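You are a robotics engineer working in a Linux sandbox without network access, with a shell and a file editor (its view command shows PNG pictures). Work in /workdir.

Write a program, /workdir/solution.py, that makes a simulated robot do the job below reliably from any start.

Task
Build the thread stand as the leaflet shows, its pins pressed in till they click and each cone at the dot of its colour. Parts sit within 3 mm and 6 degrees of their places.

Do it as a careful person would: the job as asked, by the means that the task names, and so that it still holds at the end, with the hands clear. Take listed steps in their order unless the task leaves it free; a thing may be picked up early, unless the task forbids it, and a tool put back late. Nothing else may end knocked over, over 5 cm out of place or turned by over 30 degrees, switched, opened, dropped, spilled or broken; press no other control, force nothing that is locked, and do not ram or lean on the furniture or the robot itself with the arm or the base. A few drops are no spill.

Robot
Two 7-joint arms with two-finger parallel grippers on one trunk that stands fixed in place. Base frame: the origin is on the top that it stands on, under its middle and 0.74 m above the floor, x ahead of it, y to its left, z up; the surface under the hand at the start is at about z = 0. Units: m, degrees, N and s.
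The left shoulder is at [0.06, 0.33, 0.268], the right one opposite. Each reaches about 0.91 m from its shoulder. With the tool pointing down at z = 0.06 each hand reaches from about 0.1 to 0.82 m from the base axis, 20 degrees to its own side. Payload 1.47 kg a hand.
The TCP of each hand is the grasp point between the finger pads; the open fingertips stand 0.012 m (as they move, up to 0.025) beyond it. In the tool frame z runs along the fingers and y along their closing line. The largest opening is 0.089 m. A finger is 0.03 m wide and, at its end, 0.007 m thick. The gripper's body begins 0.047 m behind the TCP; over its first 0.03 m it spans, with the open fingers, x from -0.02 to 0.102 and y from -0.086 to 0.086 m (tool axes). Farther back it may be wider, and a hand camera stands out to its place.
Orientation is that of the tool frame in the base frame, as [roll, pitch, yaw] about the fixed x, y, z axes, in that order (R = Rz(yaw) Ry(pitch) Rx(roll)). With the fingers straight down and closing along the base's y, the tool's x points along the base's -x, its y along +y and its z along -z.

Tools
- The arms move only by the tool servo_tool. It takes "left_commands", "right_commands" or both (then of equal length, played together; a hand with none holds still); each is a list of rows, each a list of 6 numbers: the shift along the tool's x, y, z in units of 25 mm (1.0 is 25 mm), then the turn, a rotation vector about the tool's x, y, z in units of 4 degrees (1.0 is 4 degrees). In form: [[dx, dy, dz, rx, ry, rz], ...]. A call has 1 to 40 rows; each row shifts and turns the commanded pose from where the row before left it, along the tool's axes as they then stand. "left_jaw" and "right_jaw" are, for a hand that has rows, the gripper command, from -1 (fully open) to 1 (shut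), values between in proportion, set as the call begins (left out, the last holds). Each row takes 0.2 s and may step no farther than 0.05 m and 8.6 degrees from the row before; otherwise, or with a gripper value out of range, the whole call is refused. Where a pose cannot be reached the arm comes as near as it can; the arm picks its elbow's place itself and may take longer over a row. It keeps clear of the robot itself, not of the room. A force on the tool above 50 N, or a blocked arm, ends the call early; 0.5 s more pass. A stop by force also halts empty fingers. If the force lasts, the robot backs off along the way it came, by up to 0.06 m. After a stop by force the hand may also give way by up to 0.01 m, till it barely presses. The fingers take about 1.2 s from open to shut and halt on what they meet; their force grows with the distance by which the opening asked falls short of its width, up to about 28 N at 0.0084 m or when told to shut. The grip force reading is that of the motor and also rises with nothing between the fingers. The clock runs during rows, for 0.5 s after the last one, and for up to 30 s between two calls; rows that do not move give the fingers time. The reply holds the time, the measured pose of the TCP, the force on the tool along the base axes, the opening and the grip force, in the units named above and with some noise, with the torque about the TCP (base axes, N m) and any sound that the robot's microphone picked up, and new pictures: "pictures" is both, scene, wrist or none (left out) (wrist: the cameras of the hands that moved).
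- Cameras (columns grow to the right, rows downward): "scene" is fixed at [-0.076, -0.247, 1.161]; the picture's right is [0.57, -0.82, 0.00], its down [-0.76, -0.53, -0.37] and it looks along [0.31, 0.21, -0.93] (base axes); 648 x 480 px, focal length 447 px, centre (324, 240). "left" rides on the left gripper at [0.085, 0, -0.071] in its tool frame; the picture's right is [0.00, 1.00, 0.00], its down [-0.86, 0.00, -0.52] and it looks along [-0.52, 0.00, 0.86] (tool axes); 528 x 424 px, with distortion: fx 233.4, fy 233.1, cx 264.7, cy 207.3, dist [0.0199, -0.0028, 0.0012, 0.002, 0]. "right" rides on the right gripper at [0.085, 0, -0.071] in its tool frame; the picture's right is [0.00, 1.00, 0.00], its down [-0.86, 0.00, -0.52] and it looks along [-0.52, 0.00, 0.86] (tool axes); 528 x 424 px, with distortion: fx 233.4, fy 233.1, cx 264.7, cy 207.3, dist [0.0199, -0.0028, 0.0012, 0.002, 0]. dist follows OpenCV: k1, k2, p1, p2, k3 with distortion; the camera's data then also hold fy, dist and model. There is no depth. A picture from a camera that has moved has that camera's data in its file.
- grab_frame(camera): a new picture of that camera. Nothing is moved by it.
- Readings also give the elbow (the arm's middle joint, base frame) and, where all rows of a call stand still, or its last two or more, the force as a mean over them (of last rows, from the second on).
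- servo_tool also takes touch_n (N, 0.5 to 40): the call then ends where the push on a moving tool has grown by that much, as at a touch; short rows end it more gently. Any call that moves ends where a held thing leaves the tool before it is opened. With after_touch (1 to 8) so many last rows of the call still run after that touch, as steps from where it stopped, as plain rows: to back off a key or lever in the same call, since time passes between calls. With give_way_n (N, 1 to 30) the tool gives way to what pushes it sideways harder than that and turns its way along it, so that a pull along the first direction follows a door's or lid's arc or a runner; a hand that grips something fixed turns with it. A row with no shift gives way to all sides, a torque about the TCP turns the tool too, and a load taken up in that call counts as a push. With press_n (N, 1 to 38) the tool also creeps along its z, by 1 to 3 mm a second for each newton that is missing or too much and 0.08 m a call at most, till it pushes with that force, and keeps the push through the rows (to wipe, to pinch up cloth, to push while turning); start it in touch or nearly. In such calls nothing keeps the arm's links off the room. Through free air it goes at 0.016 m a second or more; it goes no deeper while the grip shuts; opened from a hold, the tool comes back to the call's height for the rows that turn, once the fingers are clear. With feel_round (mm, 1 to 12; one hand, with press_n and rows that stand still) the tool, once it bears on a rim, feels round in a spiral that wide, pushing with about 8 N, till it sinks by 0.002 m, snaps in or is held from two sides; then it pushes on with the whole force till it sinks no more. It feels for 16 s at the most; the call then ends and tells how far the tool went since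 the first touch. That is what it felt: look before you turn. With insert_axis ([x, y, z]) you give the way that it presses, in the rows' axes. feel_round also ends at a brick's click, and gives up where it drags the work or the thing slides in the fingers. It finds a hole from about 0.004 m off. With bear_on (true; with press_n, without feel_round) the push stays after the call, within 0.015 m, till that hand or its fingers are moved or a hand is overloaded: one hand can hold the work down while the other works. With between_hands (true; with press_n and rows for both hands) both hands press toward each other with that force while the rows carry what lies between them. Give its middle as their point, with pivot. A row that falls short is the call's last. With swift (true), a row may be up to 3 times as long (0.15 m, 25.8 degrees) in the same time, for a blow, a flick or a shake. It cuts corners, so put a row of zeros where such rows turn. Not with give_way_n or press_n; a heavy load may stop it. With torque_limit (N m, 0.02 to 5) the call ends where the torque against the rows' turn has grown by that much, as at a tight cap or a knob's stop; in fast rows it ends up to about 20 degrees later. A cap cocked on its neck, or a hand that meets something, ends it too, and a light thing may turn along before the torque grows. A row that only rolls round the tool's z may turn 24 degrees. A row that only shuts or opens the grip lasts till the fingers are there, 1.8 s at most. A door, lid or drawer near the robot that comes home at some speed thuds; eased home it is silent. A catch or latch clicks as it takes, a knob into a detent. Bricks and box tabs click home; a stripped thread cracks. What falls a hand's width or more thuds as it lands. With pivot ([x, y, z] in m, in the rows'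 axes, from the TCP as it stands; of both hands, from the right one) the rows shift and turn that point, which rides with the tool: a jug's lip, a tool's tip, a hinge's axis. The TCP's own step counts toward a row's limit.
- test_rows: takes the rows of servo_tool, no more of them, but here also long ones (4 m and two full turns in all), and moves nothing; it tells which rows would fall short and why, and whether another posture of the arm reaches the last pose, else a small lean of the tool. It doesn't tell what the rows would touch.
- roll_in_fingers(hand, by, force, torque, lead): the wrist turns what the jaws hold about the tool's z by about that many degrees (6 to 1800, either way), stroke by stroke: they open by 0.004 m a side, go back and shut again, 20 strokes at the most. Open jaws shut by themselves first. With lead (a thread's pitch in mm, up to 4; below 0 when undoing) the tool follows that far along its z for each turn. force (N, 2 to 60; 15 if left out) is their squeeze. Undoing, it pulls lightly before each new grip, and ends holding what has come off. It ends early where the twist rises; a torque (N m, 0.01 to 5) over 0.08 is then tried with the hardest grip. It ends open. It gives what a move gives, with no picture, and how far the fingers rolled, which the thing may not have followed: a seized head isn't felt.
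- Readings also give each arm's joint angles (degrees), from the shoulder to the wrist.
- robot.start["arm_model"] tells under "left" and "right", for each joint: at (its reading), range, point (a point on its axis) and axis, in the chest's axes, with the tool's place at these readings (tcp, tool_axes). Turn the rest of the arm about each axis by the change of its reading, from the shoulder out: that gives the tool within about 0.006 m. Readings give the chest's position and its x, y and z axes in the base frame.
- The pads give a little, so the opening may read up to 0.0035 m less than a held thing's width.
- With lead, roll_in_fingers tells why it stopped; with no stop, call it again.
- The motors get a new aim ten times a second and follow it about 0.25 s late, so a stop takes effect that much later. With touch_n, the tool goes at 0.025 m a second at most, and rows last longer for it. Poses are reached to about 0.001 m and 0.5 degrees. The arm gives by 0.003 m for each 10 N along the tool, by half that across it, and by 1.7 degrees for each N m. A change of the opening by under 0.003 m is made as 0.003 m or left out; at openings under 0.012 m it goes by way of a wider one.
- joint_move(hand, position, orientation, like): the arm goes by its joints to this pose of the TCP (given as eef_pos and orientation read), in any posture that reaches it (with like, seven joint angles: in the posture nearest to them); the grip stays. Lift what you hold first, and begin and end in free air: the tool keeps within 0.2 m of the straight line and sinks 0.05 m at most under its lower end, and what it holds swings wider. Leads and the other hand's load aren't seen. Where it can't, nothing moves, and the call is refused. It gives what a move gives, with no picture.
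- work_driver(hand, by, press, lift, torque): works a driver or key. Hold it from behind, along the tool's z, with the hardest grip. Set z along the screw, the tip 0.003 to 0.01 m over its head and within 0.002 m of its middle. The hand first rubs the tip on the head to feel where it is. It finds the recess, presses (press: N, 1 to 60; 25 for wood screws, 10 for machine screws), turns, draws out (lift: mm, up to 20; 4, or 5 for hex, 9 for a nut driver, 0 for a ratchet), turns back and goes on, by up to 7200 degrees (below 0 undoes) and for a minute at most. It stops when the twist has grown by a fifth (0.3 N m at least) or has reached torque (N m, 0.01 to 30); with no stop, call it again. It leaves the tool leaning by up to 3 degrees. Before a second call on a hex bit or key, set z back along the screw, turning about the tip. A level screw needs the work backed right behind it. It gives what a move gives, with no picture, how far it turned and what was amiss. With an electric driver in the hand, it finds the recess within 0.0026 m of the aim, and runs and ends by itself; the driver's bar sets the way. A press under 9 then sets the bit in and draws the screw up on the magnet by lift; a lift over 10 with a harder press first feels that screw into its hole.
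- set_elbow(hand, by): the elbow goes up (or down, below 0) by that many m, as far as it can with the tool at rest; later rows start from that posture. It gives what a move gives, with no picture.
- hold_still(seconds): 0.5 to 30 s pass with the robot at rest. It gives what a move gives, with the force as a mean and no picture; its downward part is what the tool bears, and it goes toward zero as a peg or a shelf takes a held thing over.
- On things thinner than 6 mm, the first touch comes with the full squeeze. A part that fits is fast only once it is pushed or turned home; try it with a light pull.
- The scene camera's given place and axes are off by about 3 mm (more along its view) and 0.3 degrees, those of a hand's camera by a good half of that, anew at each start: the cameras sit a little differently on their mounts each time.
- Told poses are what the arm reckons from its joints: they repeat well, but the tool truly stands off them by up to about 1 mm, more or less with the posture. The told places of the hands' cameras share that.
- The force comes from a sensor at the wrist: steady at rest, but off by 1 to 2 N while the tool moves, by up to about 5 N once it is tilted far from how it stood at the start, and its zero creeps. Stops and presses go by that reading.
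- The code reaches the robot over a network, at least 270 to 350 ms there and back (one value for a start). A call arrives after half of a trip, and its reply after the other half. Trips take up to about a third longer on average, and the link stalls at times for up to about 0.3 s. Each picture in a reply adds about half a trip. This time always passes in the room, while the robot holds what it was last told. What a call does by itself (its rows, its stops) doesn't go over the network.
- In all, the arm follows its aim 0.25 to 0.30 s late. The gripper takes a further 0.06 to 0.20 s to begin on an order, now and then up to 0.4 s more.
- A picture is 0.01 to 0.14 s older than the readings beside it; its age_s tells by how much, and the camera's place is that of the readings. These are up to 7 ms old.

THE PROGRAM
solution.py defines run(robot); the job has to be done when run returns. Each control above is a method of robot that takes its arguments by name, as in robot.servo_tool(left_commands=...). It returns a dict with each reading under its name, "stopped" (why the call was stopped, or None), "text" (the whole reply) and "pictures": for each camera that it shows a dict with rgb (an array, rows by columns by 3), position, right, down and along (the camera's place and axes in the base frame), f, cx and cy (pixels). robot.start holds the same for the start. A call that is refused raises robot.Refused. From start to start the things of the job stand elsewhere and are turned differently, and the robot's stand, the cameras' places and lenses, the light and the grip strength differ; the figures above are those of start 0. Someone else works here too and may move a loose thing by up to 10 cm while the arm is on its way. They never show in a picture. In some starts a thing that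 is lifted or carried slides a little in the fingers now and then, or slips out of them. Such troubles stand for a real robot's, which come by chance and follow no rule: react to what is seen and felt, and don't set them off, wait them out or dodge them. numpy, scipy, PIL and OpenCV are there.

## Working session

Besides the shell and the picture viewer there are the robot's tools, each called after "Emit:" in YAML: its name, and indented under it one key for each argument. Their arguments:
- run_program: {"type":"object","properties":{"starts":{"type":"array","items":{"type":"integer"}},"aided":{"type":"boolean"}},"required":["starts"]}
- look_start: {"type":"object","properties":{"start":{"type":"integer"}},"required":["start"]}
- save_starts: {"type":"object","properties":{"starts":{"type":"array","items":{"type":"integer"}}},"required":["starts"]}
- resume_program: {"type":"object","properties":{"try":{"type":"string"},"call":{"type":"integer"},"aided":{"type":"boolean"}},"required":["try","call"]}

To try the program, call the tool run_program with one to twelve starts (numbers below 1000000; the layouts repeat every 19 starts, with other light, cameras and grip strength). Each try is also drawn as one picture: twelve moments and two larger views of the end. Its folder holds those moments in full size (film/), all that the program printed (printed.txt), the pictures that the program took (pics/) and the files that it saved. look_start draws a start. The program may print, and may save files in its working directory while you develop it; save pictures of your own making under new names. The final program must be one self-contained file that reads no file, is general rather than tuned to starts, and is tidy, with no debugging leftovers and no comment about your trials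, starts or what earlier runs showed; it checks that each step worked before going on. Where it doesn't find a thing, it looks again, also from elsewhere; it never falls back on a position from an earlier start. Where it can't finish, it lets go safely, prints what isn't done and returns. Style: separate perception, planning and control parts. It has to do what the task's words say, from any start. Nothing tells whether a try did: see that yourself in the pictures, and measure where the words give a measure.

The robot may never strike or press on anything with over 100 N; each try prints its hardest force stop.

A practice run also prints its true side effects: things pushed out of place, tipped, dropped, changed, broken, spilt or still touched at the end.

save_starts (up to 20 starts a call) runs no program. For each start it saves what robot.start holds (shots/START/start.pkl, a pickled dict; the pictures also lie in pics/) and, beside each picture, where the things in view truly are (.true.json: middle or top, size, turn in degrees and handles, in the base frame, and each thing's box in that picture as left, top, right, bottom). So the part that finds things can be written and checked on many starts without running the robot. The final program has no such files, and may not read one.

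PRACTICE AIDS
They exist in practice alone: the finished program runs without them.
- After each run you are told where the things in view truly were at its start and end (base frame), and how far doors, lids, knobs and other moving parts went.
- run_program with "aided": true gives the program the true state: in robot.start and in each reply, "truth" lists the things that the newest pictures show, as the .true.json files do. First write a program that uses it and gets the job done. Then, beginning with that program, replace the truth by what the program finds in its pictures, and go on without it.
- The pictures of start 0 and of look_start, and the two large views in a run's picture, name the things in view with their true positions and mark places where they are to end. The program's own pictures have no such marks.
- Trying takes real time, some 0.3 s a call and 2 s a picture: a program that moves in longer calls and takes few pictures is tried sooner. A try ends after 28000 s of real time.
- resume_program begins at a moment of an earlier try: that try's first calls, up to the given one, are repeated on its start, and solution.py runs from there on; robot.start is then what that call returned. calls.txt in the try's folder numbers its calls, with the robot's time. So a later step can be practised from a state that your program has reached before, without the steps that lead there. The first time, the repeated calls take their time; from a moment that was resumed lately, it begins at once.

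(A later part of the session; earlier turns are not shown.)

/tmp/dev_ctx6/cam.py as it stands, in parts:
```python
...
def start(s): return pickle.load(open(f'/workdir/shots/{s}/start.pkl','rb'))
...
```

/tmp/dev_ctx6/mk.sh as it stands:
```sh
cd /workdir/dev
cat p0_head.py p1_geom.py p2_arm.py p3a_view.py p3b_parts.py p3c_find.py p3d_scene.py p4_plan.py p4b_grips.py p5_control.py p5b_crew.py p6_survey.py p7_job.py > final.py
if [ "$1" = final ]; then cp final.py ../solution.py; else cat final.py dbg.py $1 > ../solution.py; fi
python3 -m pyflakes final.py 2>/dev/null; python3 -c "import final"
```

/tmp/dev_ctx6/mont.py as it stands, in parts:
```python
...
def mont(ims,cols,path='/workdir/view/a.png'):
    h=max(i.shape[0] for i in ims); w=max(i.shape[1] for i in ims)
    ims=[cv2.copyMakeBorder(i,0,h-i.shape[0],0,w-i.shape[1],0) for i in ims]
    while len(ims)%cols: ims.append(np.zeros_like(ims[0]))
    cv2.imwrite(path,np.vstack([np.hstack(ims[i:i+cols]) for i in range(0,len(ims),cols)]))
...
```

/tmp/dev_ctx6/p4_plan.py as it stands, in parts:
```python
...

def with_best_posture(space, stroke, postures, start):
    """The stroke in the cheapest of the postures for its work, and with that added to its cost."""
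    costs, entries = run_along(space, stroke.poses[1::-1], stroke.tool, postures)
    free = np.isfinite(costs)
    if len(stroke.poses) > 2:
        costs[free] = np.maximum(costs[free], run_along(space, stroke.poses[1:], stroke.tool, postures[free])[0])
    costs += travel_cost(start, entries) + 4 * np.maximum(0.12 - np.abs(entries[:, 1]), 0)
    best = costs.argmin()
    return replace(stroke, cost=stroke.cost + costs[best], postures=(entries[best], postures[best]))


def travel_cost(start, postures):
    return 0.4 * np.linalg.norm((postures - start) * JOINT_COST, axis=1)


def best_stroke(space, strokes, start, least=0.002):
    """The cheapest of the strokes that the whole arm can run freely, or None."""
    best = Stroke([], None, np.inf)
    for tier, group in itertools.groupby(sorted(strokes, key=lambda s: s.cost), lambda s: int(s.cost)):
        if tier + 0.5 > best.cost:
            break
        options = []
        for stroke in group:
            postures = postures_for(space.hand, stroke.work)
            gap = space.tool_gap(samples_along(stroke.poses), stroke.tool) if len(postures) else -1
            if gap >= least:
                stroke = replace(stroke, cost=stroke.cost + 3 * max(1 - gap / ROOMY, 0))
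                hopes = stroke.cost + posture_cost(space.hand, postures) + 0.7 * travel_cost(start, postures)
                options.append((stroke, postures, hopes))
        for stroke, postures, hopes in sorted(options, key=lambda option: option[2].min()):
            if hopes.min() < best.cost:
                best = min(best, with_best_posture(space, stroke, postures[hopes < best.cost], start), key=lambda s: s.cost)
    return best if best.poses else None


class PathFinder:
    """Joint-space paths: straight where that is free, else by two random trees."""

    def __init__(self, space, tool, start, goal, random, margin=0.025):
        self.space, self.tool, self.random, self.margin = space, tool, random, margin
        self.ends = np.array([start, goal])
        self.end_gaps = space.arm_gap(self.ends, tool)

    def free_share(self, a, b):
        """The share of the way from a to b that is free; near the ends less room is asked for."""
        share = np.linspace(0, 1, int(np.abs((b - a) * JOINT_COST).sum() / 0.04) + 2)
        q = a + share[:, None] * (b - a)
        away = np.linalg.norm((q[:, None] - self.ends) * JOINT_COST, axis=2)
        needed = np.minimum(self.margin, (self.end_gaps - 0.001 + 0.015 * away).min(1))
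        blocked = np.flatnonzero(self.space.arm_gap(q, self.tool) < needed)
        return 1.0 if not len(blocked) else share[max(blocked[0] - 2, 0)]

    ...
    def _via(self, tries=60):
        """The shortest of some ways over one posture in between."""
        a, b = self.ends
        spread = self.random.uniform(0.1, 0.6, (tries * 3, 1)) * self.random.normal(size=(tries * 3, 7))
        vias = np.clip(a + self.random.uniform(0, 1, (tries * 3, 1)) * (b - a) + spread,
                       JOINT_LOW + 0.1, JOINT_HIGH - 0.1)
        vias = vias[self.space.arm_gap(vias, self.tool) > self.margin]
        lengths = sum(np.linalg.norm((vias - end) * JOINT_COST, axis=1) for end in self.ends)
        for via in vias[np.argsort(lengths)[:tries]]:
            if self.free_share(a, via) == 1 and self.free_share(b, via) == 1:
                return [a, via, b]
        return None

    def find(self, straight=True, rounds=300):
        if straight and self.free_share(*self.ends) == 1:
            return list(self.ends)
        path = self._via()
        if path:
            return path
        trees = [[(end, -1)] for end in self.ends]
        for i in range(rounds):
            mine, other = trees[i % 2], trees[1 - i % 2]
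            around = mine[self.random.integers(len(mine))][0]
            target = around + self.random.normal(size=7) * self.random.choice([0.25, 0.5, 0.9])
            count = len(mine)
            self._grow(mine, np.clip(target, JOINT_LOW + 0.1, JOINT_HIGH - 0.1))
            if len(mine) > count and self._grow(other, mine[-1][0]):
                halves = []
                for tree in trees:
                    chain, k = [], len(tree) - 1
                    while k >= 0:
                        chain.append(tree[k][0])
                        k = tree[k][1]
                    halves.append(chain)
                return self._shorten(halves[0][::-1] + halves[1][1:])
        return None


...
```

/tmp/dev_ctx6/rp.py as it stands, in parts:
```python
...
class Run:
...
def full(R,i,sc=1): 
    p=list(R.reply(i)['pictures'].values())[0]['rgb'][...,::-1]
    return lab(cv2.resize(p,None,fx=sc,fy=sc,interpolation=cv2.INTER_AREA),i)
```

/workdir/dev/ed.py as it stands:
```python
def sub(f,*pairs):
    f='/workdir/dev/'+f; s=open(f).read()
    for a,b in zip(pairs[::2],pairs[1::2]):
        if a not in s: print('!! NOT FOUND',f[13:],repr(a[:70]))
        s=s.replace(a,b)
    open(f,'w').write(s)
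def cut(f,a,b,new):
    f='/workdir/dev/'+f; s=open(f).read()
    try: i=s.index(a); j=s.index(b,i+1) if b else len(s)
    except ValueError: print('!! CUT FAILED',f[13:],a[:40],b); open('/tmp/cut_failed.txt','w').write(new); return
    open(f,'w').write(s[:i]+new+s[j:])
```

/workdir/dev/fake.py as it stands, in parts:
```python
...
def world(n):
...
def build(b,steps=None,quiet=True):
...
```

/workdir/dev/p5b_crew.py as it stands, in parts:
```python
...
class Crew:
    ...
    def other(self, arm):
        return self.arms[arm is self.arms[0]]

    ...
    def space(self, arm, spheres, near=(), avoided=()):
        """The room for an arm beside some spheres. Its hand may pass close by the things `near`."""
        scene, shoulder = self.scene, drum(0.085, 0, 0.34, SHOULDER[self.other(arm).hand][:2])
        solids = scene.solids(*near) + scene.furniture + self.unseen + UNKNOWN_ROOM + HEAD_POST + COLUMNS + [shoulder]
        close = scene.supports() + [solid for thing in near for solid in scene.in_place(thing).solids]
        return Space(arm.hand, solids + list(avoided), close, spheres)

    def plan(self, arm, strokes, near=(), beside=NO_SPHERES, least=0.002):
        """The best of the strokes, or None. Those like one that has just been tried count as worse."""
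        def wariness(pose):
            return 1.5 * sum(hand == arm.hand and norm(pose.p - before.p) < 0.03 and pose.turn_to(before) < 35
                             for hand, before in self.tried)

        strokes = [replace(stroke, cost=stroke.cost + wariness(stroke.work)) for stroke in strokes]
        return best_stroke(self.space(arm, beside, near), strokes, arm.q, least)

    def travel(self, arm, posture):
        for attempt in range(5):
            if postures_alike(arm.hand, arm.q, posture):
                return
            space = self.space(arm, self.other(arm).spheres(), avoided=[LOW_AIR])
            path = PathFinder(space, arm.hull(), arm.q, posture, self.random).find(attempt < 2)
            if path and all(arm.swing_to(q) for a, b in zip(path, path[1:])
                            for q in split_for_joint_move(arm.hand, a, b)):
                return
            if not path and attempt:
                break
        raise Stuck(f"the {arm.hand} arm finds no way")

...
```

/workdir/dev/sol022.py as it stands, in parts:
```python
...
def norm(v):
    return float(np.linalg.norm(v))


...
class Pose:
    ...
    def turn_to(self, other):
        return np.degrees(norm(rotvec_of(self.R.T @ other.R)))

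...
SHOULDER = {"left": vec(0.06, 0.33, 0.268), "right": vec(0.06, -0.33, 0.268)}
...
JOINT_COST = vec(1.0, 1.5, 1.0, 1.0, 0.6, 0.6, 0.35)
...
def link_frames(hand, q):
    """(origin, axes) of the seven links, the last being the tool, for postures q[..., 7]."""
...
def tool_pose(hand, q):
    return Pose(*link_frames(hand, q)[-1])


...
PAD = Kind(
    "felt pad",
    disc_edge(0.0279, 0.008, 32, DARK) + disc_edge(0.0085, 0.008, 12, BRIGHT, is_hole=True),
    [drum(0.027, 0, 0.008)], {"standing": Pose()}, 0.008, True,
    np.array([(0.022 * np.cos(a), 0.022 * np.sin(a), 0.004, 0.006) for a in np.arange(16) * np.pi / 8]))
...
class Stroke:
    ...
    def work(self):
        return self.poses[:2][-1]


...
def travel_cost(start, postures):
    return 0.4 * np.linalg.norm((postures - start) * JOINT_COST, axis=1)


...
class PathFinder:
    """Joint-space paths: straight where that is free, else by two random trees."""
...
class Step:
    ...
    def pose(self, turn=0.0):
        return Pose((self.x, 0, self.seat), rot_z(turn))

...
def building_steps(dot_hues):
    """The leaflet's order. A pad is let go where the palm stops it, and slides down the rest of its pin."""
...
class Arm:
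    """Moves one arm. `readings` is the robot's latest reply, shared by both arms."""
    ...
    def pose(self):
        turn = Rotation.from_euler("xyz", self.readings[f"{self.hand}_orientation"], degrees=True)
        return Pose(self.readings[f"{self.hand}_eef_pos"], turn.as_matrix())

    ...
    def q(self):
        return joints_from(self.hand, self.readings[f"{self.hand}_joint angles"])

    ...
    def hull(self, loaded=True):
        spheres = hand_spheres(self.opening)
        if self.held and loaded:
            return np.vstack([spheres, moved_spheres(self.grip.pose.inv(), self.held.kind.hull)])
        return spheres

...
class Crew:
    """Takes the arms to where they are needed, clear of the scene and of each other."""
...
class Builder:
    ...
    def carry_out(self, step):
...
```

```bash
cd /workdir; cat dev/p4b_grips.py; grep -n "JOINT_COST\|def postures_for" -A1 dev/p2_arm.py | head -30
```

```text
# =====================================================================================
# Planning: the building steps, grips and strokes
# =====================================================================================

CEILING = 0.145  # nothing but the mast and the guide on it reaches this height
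STEEPEST = 62  # degrees between the tool and straight down
PLAYS = (0.018, 0.008)  # of open fingers: as a rule, and where there is little room
MEETING_POINTS = (vec(0.36, 0, 0.27), vec(0.3, 0.05, 0.36), vec(0.4, -0.05, 0.42))


@dataclass
class Step:
    """One part's place on the base: its foot's height when seated, and when it first meets what it goes on.

    A part with a `drop` is let go that far above its seat."""
    kind: Kind
    x: float
    seat: float
    mouth: float
    hue: float = None
    drop: float = 0.0

    @property
    def depth(self):
        return self.mouth - self.seat - self.drop

    @property
    def is_tight(self):
        return self.kind in (PIN, MAST, GUIDE)

    def pose(self, turn=0.0):
        return Pose((self.x, 0, self.seat), rot_z(turn))

    def __str__(self):
        return self.kind.name + (f" {STATIONS.index(self.x) + 1}" if self.x in STATIONS else "")


def building_steps(dot_hues):
    """The leaflet's order. A pad is let go where the palm stops it, and slides down the rest of its pin."""
    return ([Step(PIN, x, 0.017, BOSS_TOP) for x in STATIONS]
            + [Step(PAD, x, 0.017, 0.114, drop=0.03) for x in STATIONS]
            + [Step(HOLDER, x, 0.029, 0.114) for x in STATIONS]
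            + [Step(CONE, x, 0.025, 0.114, hue) for x, hue in zip(STATIONS, dot_hues)]
            + [Step(MAST, 0, 0.017, SOCKET_TOP), Step(GUIDE, 0, 0.201, 0.217)])


@dataclass(eq=False)
class Hold:
    """A place where the finger pads may take a part, in the part's frame; a final one serves to build it in."""
    point: tuple
    width: float
    across: np.ndarray = None
    cost: float = 0.0
    is_final: bool = True


HOLDS = {
    PIN: [Hold((0, 0, 0.052), 0.009), Hold((0, 0, 0.075), 0.009, cost=1)]
         + [Hold((0, 0, z), 0.009, is_final=False) for z in (0.016, 0.032)],
    PAD: [Hold((0, 0, 0.004), 0.054)],
    HOLDER: [Hold((0, 0, 0.029), 0.033), Hold((0, 0, 0.02), 0.034, cost=1)],
    CONE: [Hold((0, 0, 0.082), 0.042), Hold((0, 0, 0.066), 0.046, cost=1), Hold((0, 0, 0.035), 0.052, is_final=False)],
    MAST: [Hold((0, 0, 0.158), 0.008, EX), Hold((0, 0, 0.158), 0.016, EY, 1)]
          + [Hold((0, 0, z), width, across, cost, False)
             for z, cost in ((0.1, 0), (0.05, 1)) for width, across in ((0.008, EX), (0.016, EY))],
    GUIDE: [Hold((0, 0, 0.024), 0.025, EY)]
           + [Hold((side * x, 0, 0.022), width, across, cost, False) for side in (-1, 1)
              for x, cost in ((0.045, 0), (0.09, 2)) for width, across in ((0.025, EY), (0.008, EZ))]}


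@dataclass
class Grip:
    """The tool's pose in a part's frame; `play` is how much wider than the part the fingers come to it."""
    hold: Hold
    pose: Pose
    play: float

    @property
    def opening(self):
        return self.hold.width + self.play

    @property
    def lean(self):
        """Degrees between the tool and straight down while the part is built in."""
        return angle_between(self.pose.axis, -EZ)

    @property
    def is_final(self):
        return self.hold.is_final and self.lean < 55

    @property
    def spheres(self):
        return moved_spheres(self.pose, hand_spheres(self.opening))


def grips_on(thing, level=-1.0, play=PLAYS[0]):
    """The grips that come at a thing from above and keep the fingertips off the level that it rests on."""
    up = thing.pose.R[2]
    for hold in HOLDS[thing.kind]:
        if hold.across is not None:
            closings = [hold.across, -hold.across]
        elif abs(up[2]) > 0.7:
            closings = list(rot_z(np.radians(np.arange(0, 360, 20))) @ thing.pose.R[0] * vec(1, 1, 0))
        else:
            closings = [np.cross(up, EZ), np.cross(EZ, up)]
        for closing in map(unit, closings):
            straight = -EZ if abs(closing[2]) < 0.5 else EY
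            for angle in np.radians(np.arange(-180, 180, 15)):
                approach = rot_of(angle * closing) @ straight
                if angle_between(approach, -up) <= STEEPEST and abs(closing @ up) < 0.4:
                    pose = _tool_on(hold, np.column_stack([np.cross(closing, approach), closing, approach]),
                                    up, (thing.pose @ vec(*hold.point))[2] - level)
                    if pose:
                        yield Grip(hold, pose, play)


def _tool_on(hold, axes, up, height):
    """Puts the hold in the middle of the pads, or as much nearer to their lowest corner as the level asks."""
    tip, (slant, roll, down) = fingertip(hold.width), up @ axes
    height -= max(abs(roll) - 0.03, 0) * (hold.width / 2 + 0.016)
    for aside in (0.0, 0.008):
        beyond = max(0.012, tip + (0.0015 + (0.015 - aside) * abs(slant) - height) / -down)
        if beyond < tip - 0.0015:
            return Pose(hold.point - axes @ vec(-np.sign(slant) * aside, 0, beyond), axes)
    return None


@functools.lru_cache(maxsize=None)
def final_grips(kind, hold):
    """The grips that serve to build a part in and lie well away from a hold."""
    return [grip for grip in grips_on(Thing(kind, Pose()))
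            if grip.is_final and norm(vec(*grip.hold.point) - hold.point) > 0.03]


def takeovers(kind, grip):
    """The final grips, best first, with which the other hand can take a part that is held so."""
    held = grip.spheres
    finals = [other for other in final_grips(kind, grip.hold) if -0.77 < other.pose.axis @ grip.pose.axis < 0.94]
    for other in sorted(finals, key=takeover_cost(grip)):
        if gap_between(other.spheres, held) > 0.009:
            yield other


def takeover_cost(grip):
    return lambda other: (other.hold.cost + other.lean / 12
                          + max(angle_between(other.pose.axis, grip.pose.axis) - 100, 0) / 8)


def rests_within_reach(kind, grip):
    """(rank, pose) of each way to put a part down from a grip with the tool not too flat.

    The last resort for a rod is to lean it far over on its foot."""
    closing = grip.pose.R[:, 1]
    rolls = np.arctan2(closing[0], closing[1]) * kind.is_round + vec(0, np.pi)
    ways = [(rank, rest @ Pose(R=rot_z(roll))) for rank, rest in enumerate(kind.rests.values()) for roll in rolls]
    for turn in (rot_of(angle * closing) for angle in (-1.0, 1.0) if kind in SLOTS):
        ways.append((2, Pose(vec(*turn[:2, 2] * -0.55 * kind.height, 0.006), turn)))
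    for rank, pose in ways:
        tool = pose @ grip.pose
        if angle_between(tool.axis, -EZ) <= STEEPEST and abs(tool.R[2, 1]) < 0.3:
            yield rank, pose


def grip_cost(thing, grip):
    """What a grip costs, with the hand-over or the putting down that it calls for."""
    cost = grip.hold.cost + angle_between(thing.pose.R @ grip.pose.axis, -EZ) / 20
    if grip.is_final:
        return cost + grip.lean / 15
    other = next(takeovers(thing.kind, grip), None)
    if other:
        return cost + 4 + takeover_cost(grip)(other)
    return cost + 10 + 5 * min((rank for rank, _ in rests_within_reach(thing.kind, grip)), default=3)


def pick_stroke(thing, grip, cost=0.0):
    """From high up along the tool's axis to the grip, then straight up."""
    at = thing.pose @ grip.pose
    way = max((CEILING + 0.025 - at.p[2]) / -at.axis[2], 0.085)
    lowest = (thing.pose @ thing.kind.hull[:, :3])[:, 2].min() - 0.01
    return Stroke([at.shifted(-way * at.axis), at, at.raised(max(CEILING - lowest, 0.03))],
                  hand_spheres(grip.opening), cost, grip)


def picking_strokes(thing, levels, play, final):
    """The strokes that pick a part up in a grip that is final, or in one that is not."""
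    ways = [thing, thing.end_for_end()] if thing.kind is MAST and thing.rest in MAST.rests else [thing]
    return [pick_stroke(way, grip, grip_cost(way, grip) + 2 * PLAYS.index(play)) for way in ways for level in levels
            for grip in grips_on(way, level, play) if grip.is_final == final]


def shoving_strokes(thing, level, room_at):
    """Strokes in which the shut fingers push a lying part by one end: lengthwise, then aslant towards more room."""
    half, frame, strokes = thing.kind.half_length, frame_of(thing), []
    for turn, length, veer in itertools.product((0, np.pi), (0.005, 0.06, 0.12), (-0.026, 0.026)):
        end = Pose((*frame.p[:2], level), frame.R @ rot_z(turn)) @ Pose((-half, 0, 0))
        path = [vec(-0.012, 0, 0), vec(length, 0, 0), vec(length + 0.037, veer, 0)]
        room = room_at(end @ np.linspace(path[-1], path[-1] + vec(2 * half, -veer, 0), 7) + 0.004 * EZ, level)
        cost = 8 * length + 150 * max(0.028 - room[:2].min(), 0) + 5 * (room.min() < 0.001)
        for heading, depth, edge in ((90, 0.007, 0.0125), (270, 0.007, 0.0125), (0, 0.015, 0.005), (180, 0.015, 0.005)):
            for aside in (0, np.sign(veer) * edge):
                tools = [end @ Pose(point + vec(-depth, aside, fingertip(0) + 0.002), tool_down(heading))
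                         for point in path]
                strokes.append(Stroke([tools[0].raised(CEILING), *tools, tools[-1].raised(CEILING)], hand_spheres(0),
                                      cost + (aside != 0)))
    return strokes


def retreat_from(at):
    """Back along the tool's axis, then up."""
    clear = at.shifted(-0.06 * at.axis)
    return [clear, clear.raised(max(CEILING + 0.03 - clear.p[2], 0.02))]


def put_stroke(goal, grip, rise, cost=0.0):
    """From above down to where the held part stands at `goal`, and away."""
    at = goal @ grip.pose
    return Stroke([at.raised(rise), at, *retreat_from(at)], hand_spheres(grip.opening), cost, grip)


def building_strokes(base, step, grip):
    rise = max(CEILING, step.mouth + 0.04) - step.seat - step.drop
    turns = np.radians(np.arange(0, 360, 20 if step.kind.is_round else 180))
    return [put_stroke((base @ step.pose(turn)).raised(step.drop), grip, rise) for turn in turns]


def resting_strokes(spots, kind, grip):
    """Strokes that put a held part down on one of the spots, at best the way up in which it is built in."""
    return [put_stroke(Pose(spot + 0.003 * EZ, rot_z(turn)) @ pose, grip, CEILING - spot[2], 5 * rank + 0.5 * order)
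            for rank, pose in rests_within_reach(kind, grip) for order, spot in enumerate(spots)
            for turn in np.radians(np.arange(0, 360, 30))]


def meeting_strokes(giver, kind, grip):
    """Pairs of strokes, best first, in which the hands stand in a V and pass a part from one to the other."""
    across = -np.sign(SHOULDER[giver][1]) * EY
    for other in itertools.islice(takeovers(kind, grip), 12):
        down, over = unit(grip.pose.axis + other.pose.axis), unit(grip.pose.axis - other.pose.axis)
        in_part = Pose(grip.hold.point, np.column_stack([np.cross(over, down), over, down]))
        for point, turn in itertools.product(MEETING_POINTS, np.radians([0, -35, 35])):
            part = Pose(point, rot_z(turn) @ np.column_stack([np.cross(across, -EZ), across, -EZ])) @ in_part.inv()
            give, take = part @ grip.pose, part @ other.pose
            yield (Stroke([give, give, give.shifted(-0.08 * give.axis)], None, 0.0, grip),
                   Stroke([take.shifted(-0.11 * take.axis), take], hand_spheres(other.opening), 0.0, other))


def viewing_strokes(target, distance, headings, lean, tool, cost=0.0):
    """Tool poses from which the hand's camera looks at a point."""
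    turns = [tool_down(heading, lean) for heading in headings]
    return [Stroke([Pose(target - turn @ (distance * CAMERA_LOOKS + CAMERA_AT), turn)], tool, cost) for turn in turns]


def watching_strokes(target, eye, is_hidden, tool):
    """Tool poses whose camera sees a point from the side, across the line of sight from another `eye`."""
    turns = [(tool_down(heading, lean), lean) for heading in range(0, 360, 30) for lean in (-25, 5, 28, 55)]
    strokes = []
    for side, slope, distance in itertools.product(range(0, 360, 30), (30, 42, 55), (0.26, 0.34)):
        camera = target + distance * rot_z(np.radians(side)) @ rot_y(np.radians(-slope)) @ EX
        parallax = norm(np.cross(unit(camera - target), unit(eye - target)))
        if parallax > 0.5 and not is_hidden(camera):
            for turn, lean in turns:
                sight = turn.T @ unit(target - camera)
                off_centre = angle_between(sight, CAMERA_LOOKS)
                if off_centre < 33 and sight[0] > -0.55:
                    cost = 4 * (1 - parallax) + 8 * (distance - 0.26) + off_centre / 60 + abs(lean) / 80
                    strokes.append(Stroke([Pose(camera - turn @ CAMERA_AT, turn)], tool, cost))
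    return strokes


def parking_strokes(hand, tool, busy):
    """Places above the things and around the own shoulder, at best far from a `busy` point."""
    spots = [SHOULDER[hand] + vec(0.36 * np.cos(a), 0.36 * np.sin(a), 0.12) for a in np.radians(range(-80, 81, 20))]
    return [Stroke([Pose(spot, tool_down(heading))], tool, 10 * max(0.5 - norm((spot - busy)[:2]), 0))
            for spot in spots for heading in range(0, 360, 60)]
10:JOINT_COST = vec(1.0, 1.5, 1.0, 1.0, 0.6, 0.6, 0.35)
11-UPPER_ARM, FOREARM, WRIST = vec(0.0525, 0, 0.293), vec(0.0775, 0, -0.3425), vec(0.076, 0, -0.247)
--
136:def postures_for(hand, pose, step=6.0):
137-    """All postures that reach a tool pose, sampled over the last joint (closed form)."""
```

```bash
cd /workdir/dev; cat > flip.py <<'E'
from fake import *
SIGN=[0]
_pf=final.postures_for
def pf(h,p,*a):
    Q=_pf(h,p,*a)
    return Q[Q[:,5]*SIGN[0]>=0] if len(Q) else Q
final.postures_for=pf
_plan=Crew.plan
LOG=[]
def plan(c,arm,strokes,*a,**k):
    n=sys._getframe(1).f_code.co_name
    r=_plan(c,arm,strokes,*a,**k)
    if r and r.grip and n in('plan_pick','<listcomp>','build_in'):
        alt=[]
        for s in (1,-1):
            SIGN[0]=s; x=_plan(c,arm,strokes,*a,**k); alt.append(f'{x.cost-travel_cost(arm.q,x.postures[0][None])[0]:.1f}/{x.grip.lean:.0f}' if x else '-')
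        SIGN[0]=0; r.info=('B' if arm.held else 'P')+arm.hand[0]+('+' if r.postures[1][5]>0 else '-')+'['+' '.join(alt)+']'
    return r
Crew.plan=plan
_b=Crew.begin
def begin(c,arm,s,*a):
    if hasattr(s,'info'): LOG.append(s.info+(arm.held.kind.name[-4:] if arm.held else ''))
    return _b(c,arm,s,*a)
Crew.begin=begin
for n in sys.argv[1:]:
    LOG.clear(); b=world(int(n)); ok,L,t=build(b)
    print(n,'; '.join(p+' '+q for p,q in zip(LOG,LOG[1:]) if p[0]=='P' and q[0]=='B' and p[1]==q[1] and p[2]!=q[2]),flush=True)
E
(python3 flip.py 2 4 7 9 > /tmp/a.txt 2>&1 & python3 flip.py 10 11 13 18 > /tmp/b.txt 2>&1; wait); cat /tmp/a.txt /tmp/b.txt
```

```text
2 Pl-[1.6/0 0.6/0] Bl+[0.1/0 0.5/0] pad; Pl-[0.2/0 0.6/0] Bl+[0.0/0 -]lder; Pr-[2.0/15 0.5/0] Br+[0.0/0 0.6/0]cone; Pr-[1.3/0 0.5/0] Br+[0.0/0 0.6/0]cone
4 Pl+[0.5/0 0.5/0] Bl-[2.0/0 0.7/0] pin; Pl-[0.1/0 0.6/0] Bl+[0.1/0 1.1/0] pad; Pl+[0.5/0 0.6/0] Bl-[2.2/0 0.5/0]lder; Pl-[0.2/0 0.6/0] Bl+[0.1/0 1.1/0]lder; Pr-[2.2/15 0.5/0] Br+[0.1/0 2.7/0]cone
7 Pl-[- 0.6/0] Bl+[0.1/0 0.6/0] pad; Pr-[2.1/15 0.5/0] Br+[0.0/0 1.2/0]cone
9 Pl+[0.3/0 0.5/0] Bl-[1.9/0 0.6/0] pin; Pl-[1.8/0 0.6/0] Bl+[0.0/0 0.6/0] pad; Pl+[0.1/0 0.6/0] Bl-[1.1/0 0.6/0] pad; Pl+[0.0/0 0.6/0] Bl-[1.1/0 0.6/0]lder; Pr-[2.3/15 0.5/0] Br+[0.1/0 0.8/0]cone
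10 Pl-[- 0.7/0] Bl+[0.0/0 0.5/0] pad; Pl-[- 1.7/0] Bl+[0.0/0 0.5/0] pad; Pr-[2.3/15 0.5/0] Br+[0.3/0 0.6/0]cone
11 Pl-[- 0.7/0] Bl+[0.2/0 1.2/0] pad; Pr+[0.0/0 0.6/0] Br-[1.2/0 0.6/0]cone
13 Pl-[2.8/0 0.7/0] Bl+[0.3/0 -] pad; Pr-[2.1/15 0.5/0] Br+[0.0/0 0.6/0]cone; Pr-[1.9/15 0.5/0] Br+[0.0/0 0.6/0]cone
18 Pl-[0.8/0 0.5/0] Bl+[0.4/0 2.1/0] pad; Pl-[- 0.9/0] Bl+[0.1/0 -] pad; Pr-[1.3/0 0.5/0] Br+[0.0/0 0.6/0]cone; Pr-[2.1/15 0.5/0] Br+[0.0/0 0.6/0]cone
```

```bash
cd /workdir/dev; python3 - <<'E'
from ed import *
sub('p4_plan.py','''def with_best_posture(space, stroke, postures, start):
''','''def with_best_posture(space, stroke, postures, cost_to):
''','''    costs += travel_cost(start, entries) + 4''','''    costs += cost_to(entries) + 4''',
'''def travel_cost(start, postures):
    return 0.4 * np.linalg.norm((postures - start) * JOINT_COST, axis=1)


def best_stroke(space, strokes, start, least=0.002):
    """The cheapest of the strokes that the whole arm can run freely, or None."""
''','''def travel_cost(start, is_loaded, postures):
    """A wrist that bends over to its other side swings the tool high and wide, which a load is spared."""
    swing = 3.0 * (postures[:, 5] * start[5] < 0) if is_loaded else 0.6 * (postures[:, 5] < 0)
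    return swing + 0.4 * np.linalg.norm((postures - start) * JOINT_COST, axis=1)


def best_stroke(space, strokes, cost_to, least=0.002):
    """The cheapest of the strokes that the whole arm can run freely, or None; `cost_to` rates the way to postures."""
''','''0.7 * travel_cost(start, postures)''','''0.7 * cost_to(postures)''',
'''                best = min(best, with_best_posture(space, stroke, postures[hopes < best.cost], start), key=lambda s: s.cost)
''','''                stroke = with_best_posture(space, stroke, postures[hopes < best.cost], cost_to)
                best = min(best, stroke, key=lambda s: s.cost)
''')
sub('p5b_crew.py','''        return best_stroke(self.space(arm, beside, near), strokes, arm.q, least)
''','''        cost_to = functools.partial(travel_cost, arm.q, arm.held is not None)
        return best_stroke(self.space(arm, beside, near), strokes, cost_to, least)
''')
E
sh mk.sh trace.py
cat > flip2.py <<'E'
from fake import *
C=[]
_t=Crew.travel
def travel(c,arm,q):
    Q=[arm.q]; _s=Arm.swing_to
    def s(a,x): r=_s(a,x); Q.append(a.q); return r
    Arm.swing_to=s
    try: return _t(c,arm,q)
    finally:
        Arm.swing_to=_s
        if arm.held and len(Q)>1:
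            q=np.vstack([np.linspace(a,b,8) for a,b in zip(Q,Q[1:])]); P,A=link_frames(arm.hand,q)[-1]
            C.append((arm.held.kind.name[-4:],Q[0][5]*Q[-1][5]<0,P[:,2].max()-max(P[0,2],P[-1,2]),P[:,0].max(),np.linalg.norm(np.diff(P,axis=0),axis=1).sum(),arm.grip.lean))
Crew.travel=travel
for n in sys.argv[1:]:
    C.clear(); b=world(int(n)); ok,L,t=build(b)
    print(n,ok,f'cpu{t:.0f} len {sum(c[4] for c in C):.1f}','; '.join(f'{c[0]} {"flip"*int(c[1])} r{c[2]:.2f} x{c[3]:.2f}' for c in C if c[1] or c[2]>.08),'| lean',[(c[0],round(c[5])) for c in C if c[5]>5],' | '.join(L)[:200],flush=True)
E
(python3 flip2.py 0 1 2 3 4 5 6 7 8 9 > /tmp/a.txt 2>&1 & python3 flip2.py 10 11 12 13 14 15 16 17 18 > /tmp/b.txt 2>&1; wait); cat /tmp/a.txt /tmp/b.txt
```

```text
0 True cpu27 len 9.2  pad  r0.32 x0.56; cone  r0.09 x0.33 | lean [('cone', 105)] hand_over True
1 True cpu23 len 7.7  pad flip r0.11 x0.60 | lean [] 
2 True cpu39 len 8.1  pad  r0.12 x0.32; mast  r0.10 x0.48 | lean [('uide', 180), ('uide', 45)] hand_over True
3 True cpu26 len 7.0  | lean [] 
4 True cpu32 len 8.0  pin  r0.09 x0.50; lder  r0.09 x0.42; cone flip r0.10 x0.44; mast  r0.09 x0.49 | lean [] 
5 True cpu24 len 7.4  | lean [('lder', 15), ('cone', 90)] hand_over True
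6 True cpu28 len 7.2  | lean [] 
7 True cpu24 len 7.3  | lean [] 
8 True cpu26 len 7.8 cone  r0.11 x0.42 | lean [] 
9 True cpu31 len 8.3 cone  r0.16 x0.46; cone  r0.08 x0.37 | lean [('cone', 135), ('cone', 30)] hand_over True
10 True cpu28 len 8.1  pad  r0.09 x0.30; cone  r0.08 x0.39 | lean [('cone', 105)] hand_over True
11 True cpu29 len 7.9  | lean [('uide', 30)] hand_over True
12 True cpu44 len 7.9  pad  r0.10 x0.33;  pad  r0.09 x0.32 | lean [('cone', 30), ('cone', 105)] hand_over True
13 True cpu27 len 7.5  pad  r0.09 x0.36;  pad flip r0.08 x0.56 | lean [] 
14 True cpu59 len 7.7  pad  r0.10 x0.32 | lean [('uide', 30)] hand_over True
15 True cpu29 len 8.9  pad  r0.08 x0.37; cone flip r0.24 x0.66 | lean [('cone', 90)] hand_over True
16 True cpu24 len 7.1  | lean [] 
17 True cpu41 len 7.2  pad flip r0.22 x0.58 | lean [] 
18 True cpu40 len 7.5  pad flip r0.19 x0.50 | lean [] felt pad 4: the right arm has come to a posture that does not serve | felt pad 4: the right arm has come to a posture that does not serve | felt pad 4: the right arm has come to a posture that does no
```

```bash
cd /workdir/dev; cat > t3.py <<'E'
from fake import *
import io,contextlib
n=int(sys.argv[1]); b=world(n)
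_b=Crew.begin
def begin(c,arm,s,*a):
    try: _b(c,arm,s,*a); e=''
    except Stuck as x: e=x; raise
    finally: print('  begin',arm.hand,'held' if arm.held else '',f'{s.cost:.1f}',s.work.p,np.degrees(s.postures[0]).round(),np.degrees(arm.q).round() if 'e' not in dir() or e else '')
Crew.begin=begin
_f=PathFinder.find
def find(p,*a):
    r=_f(p,*a)
    if r and len(r)>2: print('   path',len(r),[tool_pose(p.space.hand,q).p for q in r],p.end_gaps*1e3)
    return r
PathFinder.find=find
for st in building_steps(b.scene.dot_hues)[:8]:
    o=io.StringIO()
    with contextlib.redirect_stdout(o): b.carry_out(st)
    if st.kind is PAD: print(o.getvalue())
E
python3 t3.py 18 2>&1 | tail -32 | cut -c1-220; python3 t3.py 0 2>&1 | grep -B1 -A1 path | cut -c1-260
```

```text
  begin left held 0.4 [0.27 0.02 0.07] [-24. -17. -32.  40. -11.  55. 102.] 
felt pad 1: done

  begin left  2.2 [0.2  0.16 0.03] [ 30. -40. -56.  33. 144. -64. -11.] 
  begin left held 1.3 [ 0.27 -0.07  0.07] [  75.  -44. -110.   87.  137.  -74.   22.] 
felt pad 2: done

  begin left  1.7 [0.28 0.27 0.03] [ 79. -52. -61.  34. 134. -73.  -2.] 
   path 3 [array([0.28, 0.27, 0.17]), array([ 0.34, -0.09,  0.19]), array([ 0.27, -0.17,  0.18])] [31.84 27.81]
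  begin left held 3.1 [ 0.27 -0.17  0.07] [ 104.  -57. -154.  138.  158.  -84.  -29.] 
felt pad 3: done

   path 3 [array([ 0.35, -0.37,  0.13]), array([0.48, 0.09, 0.35]), array([0.19, 0.27, 0.17])] [ 23.08 -59.09]
  begin right  1.5 [0.2  0.27 0.03] [ 76.  31.   1.  96.  -1.  65. 148.] [ 76.  31.   1.  96.  -1.  65. 148.]
felt pad 4: the right arm has come to a posture that does not serve
   path 3 [array([0.19, 0.27, 0.17]), array([0.4 , 0.21, 0.53]), array([0.19, 0.27, 0.17])] [-59.09 -60.56]
  begin right  1.7 [0.2  0.27 0.03] [73. 31.  6. 96. -3. 65. 69.] [73. 31.  6. 96. -3. 65. 69.]
felt pad 4: the right arm has come to a posture that does not serve
   path 3 [array([0.19, 0.27, 0.17]), array([0.43, 0.09, 0.33]), array([0.19, 0.27, 0.17])] [-60.56 -59.09]
  begin right  2.4 [0.2  0.27 0.03] [ 76.  31.   1.  96.  -1.  65. 148.] [ 76.  31.   1.  96.  -1.  65. 148.]
felt pad 4: the right arm has come to a posture that does not serve
   path 3 [array([0.19, 0.27, 0.17]), array([0.45, 0.25, 0.63]), array([0.19, 0.27, 0.17])] [-59.09 -60.56]
  begin right  3.2 [0.2  0.27 0.03] [73. 31.  6. 96. -3. 65. 69.] [73. 31.  6. 96. -3. 65. 69.]
felt pad 4: the right arm has come to a posture that does not serve
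   path 3 [array([0.19, 0.27, 0.17]), array([0.56, 0.15, 0.51]), array([0.19, 0.27, 0.17])] [-60.56 -59.37]
  begin right  3.4 [0.2  0.27 0.03] [  79.   31.   -3.   96.    2.   65. -134.] [  79.   31.   -3.   96.    2.   65. -134.]
felt pad 4: the right arm has come to a posture that does not serve
   path 3 [array([0.19, 0.27, 0.17]), array([ 0.52, -0.12,  0.43]), array([ 0.42, -0.33,  0.39])] [-59.37  31.84]
  begin left  4.2 [0.2  0.27 0.03] [   7.  -33.  -19.   25.  167.  -57. -133.] 
  begin left held 4.3 [ 0.27 -0.25  0.07] [ -68.   32.   -3.   98.    2.   67. -122.] 
felt pad 4: done

  begin left  2.3 [0.24 0.21 0.03] [-112.  -37.   56.   35. -146.  -62.  -30.] 
   path 3 [array([0.24, 0.21, 0.17]), array([ 0.32, -0.14,  0.4 ]), array([0.12, 0.02, 0.18])] [27.04 31.84]
  begin left held 2.1 [0.12 0.02 0.07] [-155.   20.   89.   56.  157.  -58.  105.] 
--

   path 3 [array([0.12, 0.02, 0.18]), array([ 0.15, -0.11,  0.18]), array([0.33, 0.21, 0.17])] [31.84 31.84]
  begin left  1.4 [0.33 0.21 0.03] [-39. -32.  15.  25.  10.  56.  78.] 
--

   path 3 [array([ 0.3 , -0.04,  0.17]), array([ 0.55, -0.03,  0.26]), array([0.24, 0.32, 0.17])] [31.84 31.84]
  begin left  2.7 [0.24 0.32 0.03] [-101.   50.  130.   27.  141.  -69.  107.] 
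```

```bash
cd /workdir/dev; python3 - <<'E'
from ed import *
sub('p4_plan.py','swing = 3.0 *','swing = 2.5 *',
'''    """Joint-space paths: straight where that is free, else by two random trees."""

    def __init__(self, space, tool, start, goal, random, margin=0.025):
        self.space, self.tool, self.random, self.margin = space, tool, random, margin
''','''    """Joint-space paths: straight where that is free, else over one posture in between, else by two random trees."""

    MARGIN = 0.025

    def __init__(self, space, tool, start, goal, random, is_loaded):
        self.space, self.tool, self.random, self.is_loaded = space, tool, random, is_loaded
''','np.minimum(self.margin,','np.minimum(self.MARGIN,','> self.margin]','> self.MARGIN]',
'''        """The shortest of some ways over one posture in between."""''','''        """The shortest of some ways over one posture in between; a load is kept low."""''',
'''        for via in vias[np.argsort(lengths)[:tries]]:
''','''        heights = link_frames(self.space.hand, vias)[-1][0][:, 2]
        for via in vias[np.argsort(lengths + 8 * self.is_loaded * heights)[:tries]]:
''','''    def find(self, straight=True, rounds=300):
''','''    def find(self, straight=True, rounds=300):
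        if self.end_gaps[1] < -0.01:
            return None
''')
sub('p5b_crew.py','''PathFinder(space, arm.hull(), arm.q, posture, self.random).find''','''PathFinder(space, arm.hull(), arm.q, posture, self.random, arm.held is not None).find''',
'''        """The best of the strokes, or None. Those like one that has just been tried count as worse."""
        def wariness(pose):
            return 1.5 * sum(hand == arm.hand and norm(pose.p - before.p) < 0.03 and pose.turn_to(before) < 35
                             for hand, before in self.tried)
''','''        """The best of the strokes, or None.

        Those like one that has just been tried count as worse, as do those at which the other arm cannot give way."""
        def wariness(pose):
            tries = sum(hand == arm.hand and norm(pose.p - before.p) < 0.03 and pose.turn_to(before) < 35
                        for hand, before in self.tried)
            return 1.5 * tries + 40 * max(0.25 - norm((pose.p - SHOULDER[self.other(arm).hand])[:2]), 0)
''')
E
sh mk.sh trace.py;(python3 flip2.py 0 1 2 3 4 5 6 7 8 9 > /tmp/a.txt 2>&1 & python3 flip2.py 10 11 12 13 14 15 16 17 18 > /tmp/b.txt 2>&1; wait); cat /tmp/a.txt /tmp/b.txt
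```

```text
0 True cpu40 len 9.2  pad  r0.21 x0.57 | lean [('cone', 105)] hand_over True
1 True cpu23 len 7.7  pad flip r0.10 x0.64 | lean [] 
2 True cpu28 len 8.1  pad  r0.12 x0.32 | lean [('uide', 180), ('uide', 45)] hand_over True
3 True cpu25 len 7.0  | lean [] 
4 True cpu24 len 7.8  pin  r0.09 x0.50; lder  r0.09 x0.42; cone flip r0.08 x0.29 | lean [] 
5 True cpu23 len 7.5  | lean [('lder', 15), ('cone', 90)] hand_over True
6 True cpu27 len 7.2  | lean [] 
7 True cpu23 len 7.3  | lean [] 
8 True cpu25 len 7.8  | lean [] 
9 True cpu31 len 8.4  | lean [('cone', 135), ('cone', 30)] hand_over True
10 True cpu29 len 8.1  pad  r0.09 x0.30; cone  r0.08 x0.39 | lean [('cone', 105)] hand_over True
11 True cpu29 len 7.9  | lean [('uide', 30)] hand_over True
12 True cpu44 len 7.9  pad  r0.10 x0.33;  pad  r0.09 x0.32 | lean [('cone', 30), ('cone', 105)] hand_over True
13 True cpu27 len 7.5  pad flip r0.07 x0.63 | lean [] 
14 True cpu33 len 7.9  pad  r0.10 x0.32 | lean [('uide', 30)] hand_over True
15 True cpu28 len 8.9  pad  r0.08 x0.37; cone flip r0.24 x0.66 | lean [('cone', 90)] hand_over True
16 True cpu23 len 7.3  | lean [] 
17 True cpu39 len 7.3  pad flip r0.22 x0.58 | lean [] 
18 True cpu27 len 7.5  pad flip r0.19 x0.50 | lean [] 
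```

```bash
cd /workdir; for s in 124 133; do grep -B9 -A14 "^spool pin 3: the left" runs/022_start$s/trace.txt | grep -v sight_base | cut -c6-190; echo; done
```

```text
#92 sight spool pin/in [448.4 347.2  57.1] s0.85/64 d [ 0.3 -0.2 -0.3] up1.00
#93 feel_to 5N left 0.4 z 0.0730 F[-0.4, 0.2, 0.5] w0.0266
#93 take spool pin/in [449.6 346.   56.7] s0.91/30 d [ 1.2 -1.2 -0.4]
#94 close_on left w0.0086 g28.7 lean 0 hold [ 0.  0. 52.] play 0.018
#96 begin left cost 0.5 q[ -22.  -15.  -44.   49.  -12.   60. -139.]
#99 post_watcher [ 112.6 -195.   130. ]
 pin 3: the left hand did not get where it should (stopped in row 3 (left hand): the force on the tool changed by as much as was asked; the commanded pose now lies on the row's line, as
#103 feel_to 20N left -0.2 z 0.2060 F[-0.2, 0.3, -0.3] w0.0086
#104 feel_to 20N left -0.3 z 0.1499 F[0.1, -0.4, -0.6] w0.0889
#106 begin left cost 0.3 q[ -25.   -7.  -42.   54.   -6.   60. -104.]
#107 feel_to 5N left 45.4 z 0.1150 F[-0.2, 0.8, 1.4] w0.0086
#108 feel_to 20N left -0.2 z 0.2352 F[-0.9, 0.3, 0.2] w0.0086
#108 gauge hold [-0.2  0.  85.4]
#109 begin left cost 0.3 q[-20. -18. -44.  53. -13.  66. -78.]
#113 post_watcher [ 112.4 -195.1  130.5]

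#92 sight spool pin/in [498.2 298.3  57.3] s0.94/64 d [-0.1 -0.1 -0.2] up1.00
#93 feel_to 5N left -0.2 z 0.0726 F[0.6, 0.5, 0.2] w0.0269
#93 take spool pin/in [497.3 297.2  57.5] s0.98/28 d [-1.  -1.1  0.1]
#94 close_on left w0.0087 g25.3 lean 0 hold [ 0.  0. 52.] play 0.018
#96 begin left cost 0.4 q[-42.  -5. -16.  54.  -1.  59. -48.]
#100 post_watcher [-194.5 -112.5  131.1]
 pin 3: the left hand did not get where it should (stopped in row 3 (left hand): the force on the tool changed by as much as was asked; the commanded pose now lies on the row's line, as
#104 feel_to 20N left -0.9 z 0.2057 F[0.4, 0.4, -0.9] w0.0087
#105 feel_to 20N left -0.4 z 0.1493 F[0.3, 0.7, 0.9] w0.0888
#106 begin left cost 0.2 q[-52.  -8.  -2.  51.  -0.  59. -86.]
#107 feel_to 5N left 51.4 z 0.1205 F[-0.2, 0.8, 0.8] w0.0087
#108 feel_to 20N left -0.4 z 0.2409 F[0.1, -0.1, -0.4] w0.0087
#108 gauge hold [ 0.1  0.  91.4]
#109 begin left cost 0.2 q[-67.  -7.   9.  59.   1.  66. -70.]
#112 post_watcher [-195.2 -112.7  129.8]
```

```bash
cd /workdir; for s in 124 133; do grep -A34 "^spool pin 3: the left" runs/022_start$s/trace.txt | grep -v sight_base | tail -n +9 | cut -c6-150 | head -12; echo; done; dev/py <<'E'
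from rp import *
ims=[]
for s,I in ((124,(93,97,101,102)),(133,(93,97,102,103))):
    R=Run(f'022_start{s}')
    for i in I:
        if R.log[i][2]['pictures']: ims.append(full(R,i,0.75))
        print(s,i,R.log[i][0],R.log[i][2]['left_eef_pos'],R.log[i][2]['left_force'],list(R.log[i][2]['pictures']))
mont(ims,4)
E
```

```text
#113 post_watcher [ 112.4 -195.1  130.5]
#119 refit_held spool pin d[-1.4  0.   0.3] r[0.3 0.1 0. ] foot[-1.2  0.1 -0.3] s0.83/171
#122 feel_to 5N left 6.0 z 0.1193 F[-0.2, -0.3, -4.8] w0.0086
#123 feel_to 14N left 54.0 z 0.1150 F[0.5, 0.6, 0.5] w0.0086 click
#126 sight_built spool pin 2v d[ 2.8  0.3 -4.9] tilt 0.7 s0.81/104
 pin 3: done
#127 begin left cost 0.4 q[ 21. -10.  -9.  43.  -2.  52. -96.]
#128 sight spool pin/in [448.  413.8  57.4] s0.85/32 d [-0.4 -0.9 -0.1] up1.00
#129 sight spool pin/in [448.2 413.8  57.2] s0.81/64 d [ 0.3 -0.  -0.3] up1.00
#130 feel_to 5N left -0.2 z 0.0725 F[-0.5, -0.1, 0.3] w0.0266
#130 take spool pin/in [448.8 413.   56.9] s0.95/31 d [ 0.6 -0.8 -0.3]
#131 close_on left w0.0086 g28.1 lean 0 hold [ 0.  0. 52.] play 0.018

#112 post_watcher [-195.2 -112.7  129.8]
#118 refit_held spool pin d[ 0.4 -0.5  1. ] r[ 0.2 -0.3  0. ] foot[-0.3  0.8 -1. ] s0.81/172
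#121 feel_to 5N left 6.7 z 0.1262 F[1.0, -0.5, -2.1] w0.0087
#122 feel_to 14N left 60.2 z 0.1212 F[0.5, 1.0, 0.3] w0.0087 click
#125 sight_built spool pin 2v d[-1.2 -0.9 -2.2] tilt 0.6 s0.84/102
 pin 3: done
#126 begin left cost 0.8 q[-29.  -2.  33.  51.   1.  53. -86.]
#127 sight spool pin/in [498.4 365.7  57.4] s0.94/32 d [-0.4 -0.8 -0.1] up1.00
#128 sight spool pin/in [498.6 365.3  57.3] s0.92/64 d [ 0.1 -0.4 -0.1] up1.00
#129 feel_to 5N left 0.2 z 0.0730 F[0.5, 0.4, -0.2] w0.0269
#129 take spool pin/in [498.8 364.5  57.5] s0.98/29 d [ 0.2 -0.8  0.2]
#130 close_on left w0.0087 g24.5 lean 0 hold [ 0.  0. 52.] play 0.018

124 93 servo_tool [0.4486, 0.3472, 0.073] [-0.4, 0.2, 0.5] ['left']
124 97 servo_tool [0.2077, -0.0501, 0.2089] [-0.4, 0.0, 0.1] ['left']
124 101 servo_tool [0.2069, -0.0495, 0.1336] [-0.1, 0.1, -0.2] ['right']
124 102 servo_tool [0.2073, -0.0501, 0.1258] [-0.6, 0.1, -0.2] ['left']
133 93 servo_tool [0.498, 0.2986, 0.0726] [0.6, 0.5, 0.2] ['left']
133 97 servo_tool [0.2977, -0.0374, 0.2089] [0.3, 0.1, -0.6] ['left']
133 102 servo_tool [0.2979, -0.0377, 0.1334] [0.3, 0.3, -0.6] ['right']
133 103 servo_tool [0.2975, -0.0377, 0.1248] [0.6, -0.1, -2.8] ['left']
```

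View /workdir/view/a.png

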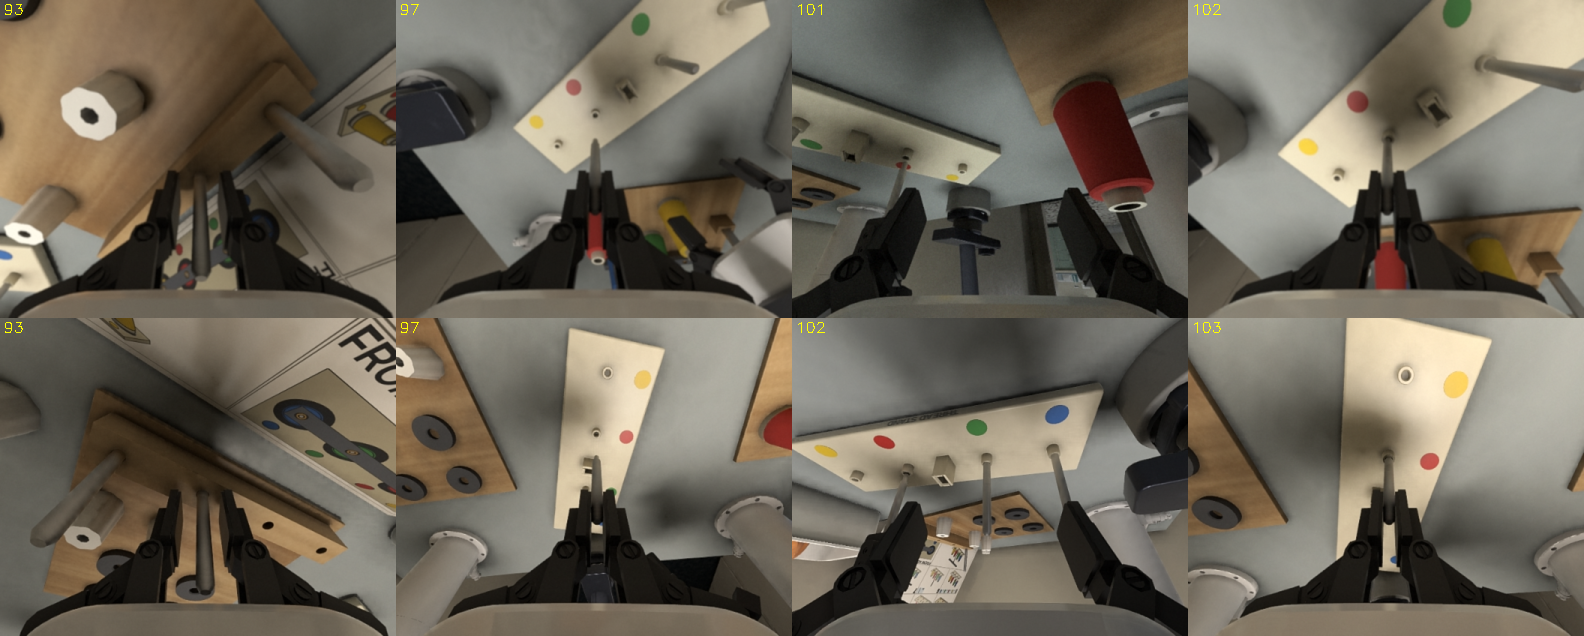

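```bash
cd /workdir; cp solution.py dev/sol023.py
```

```text
(no output)
```

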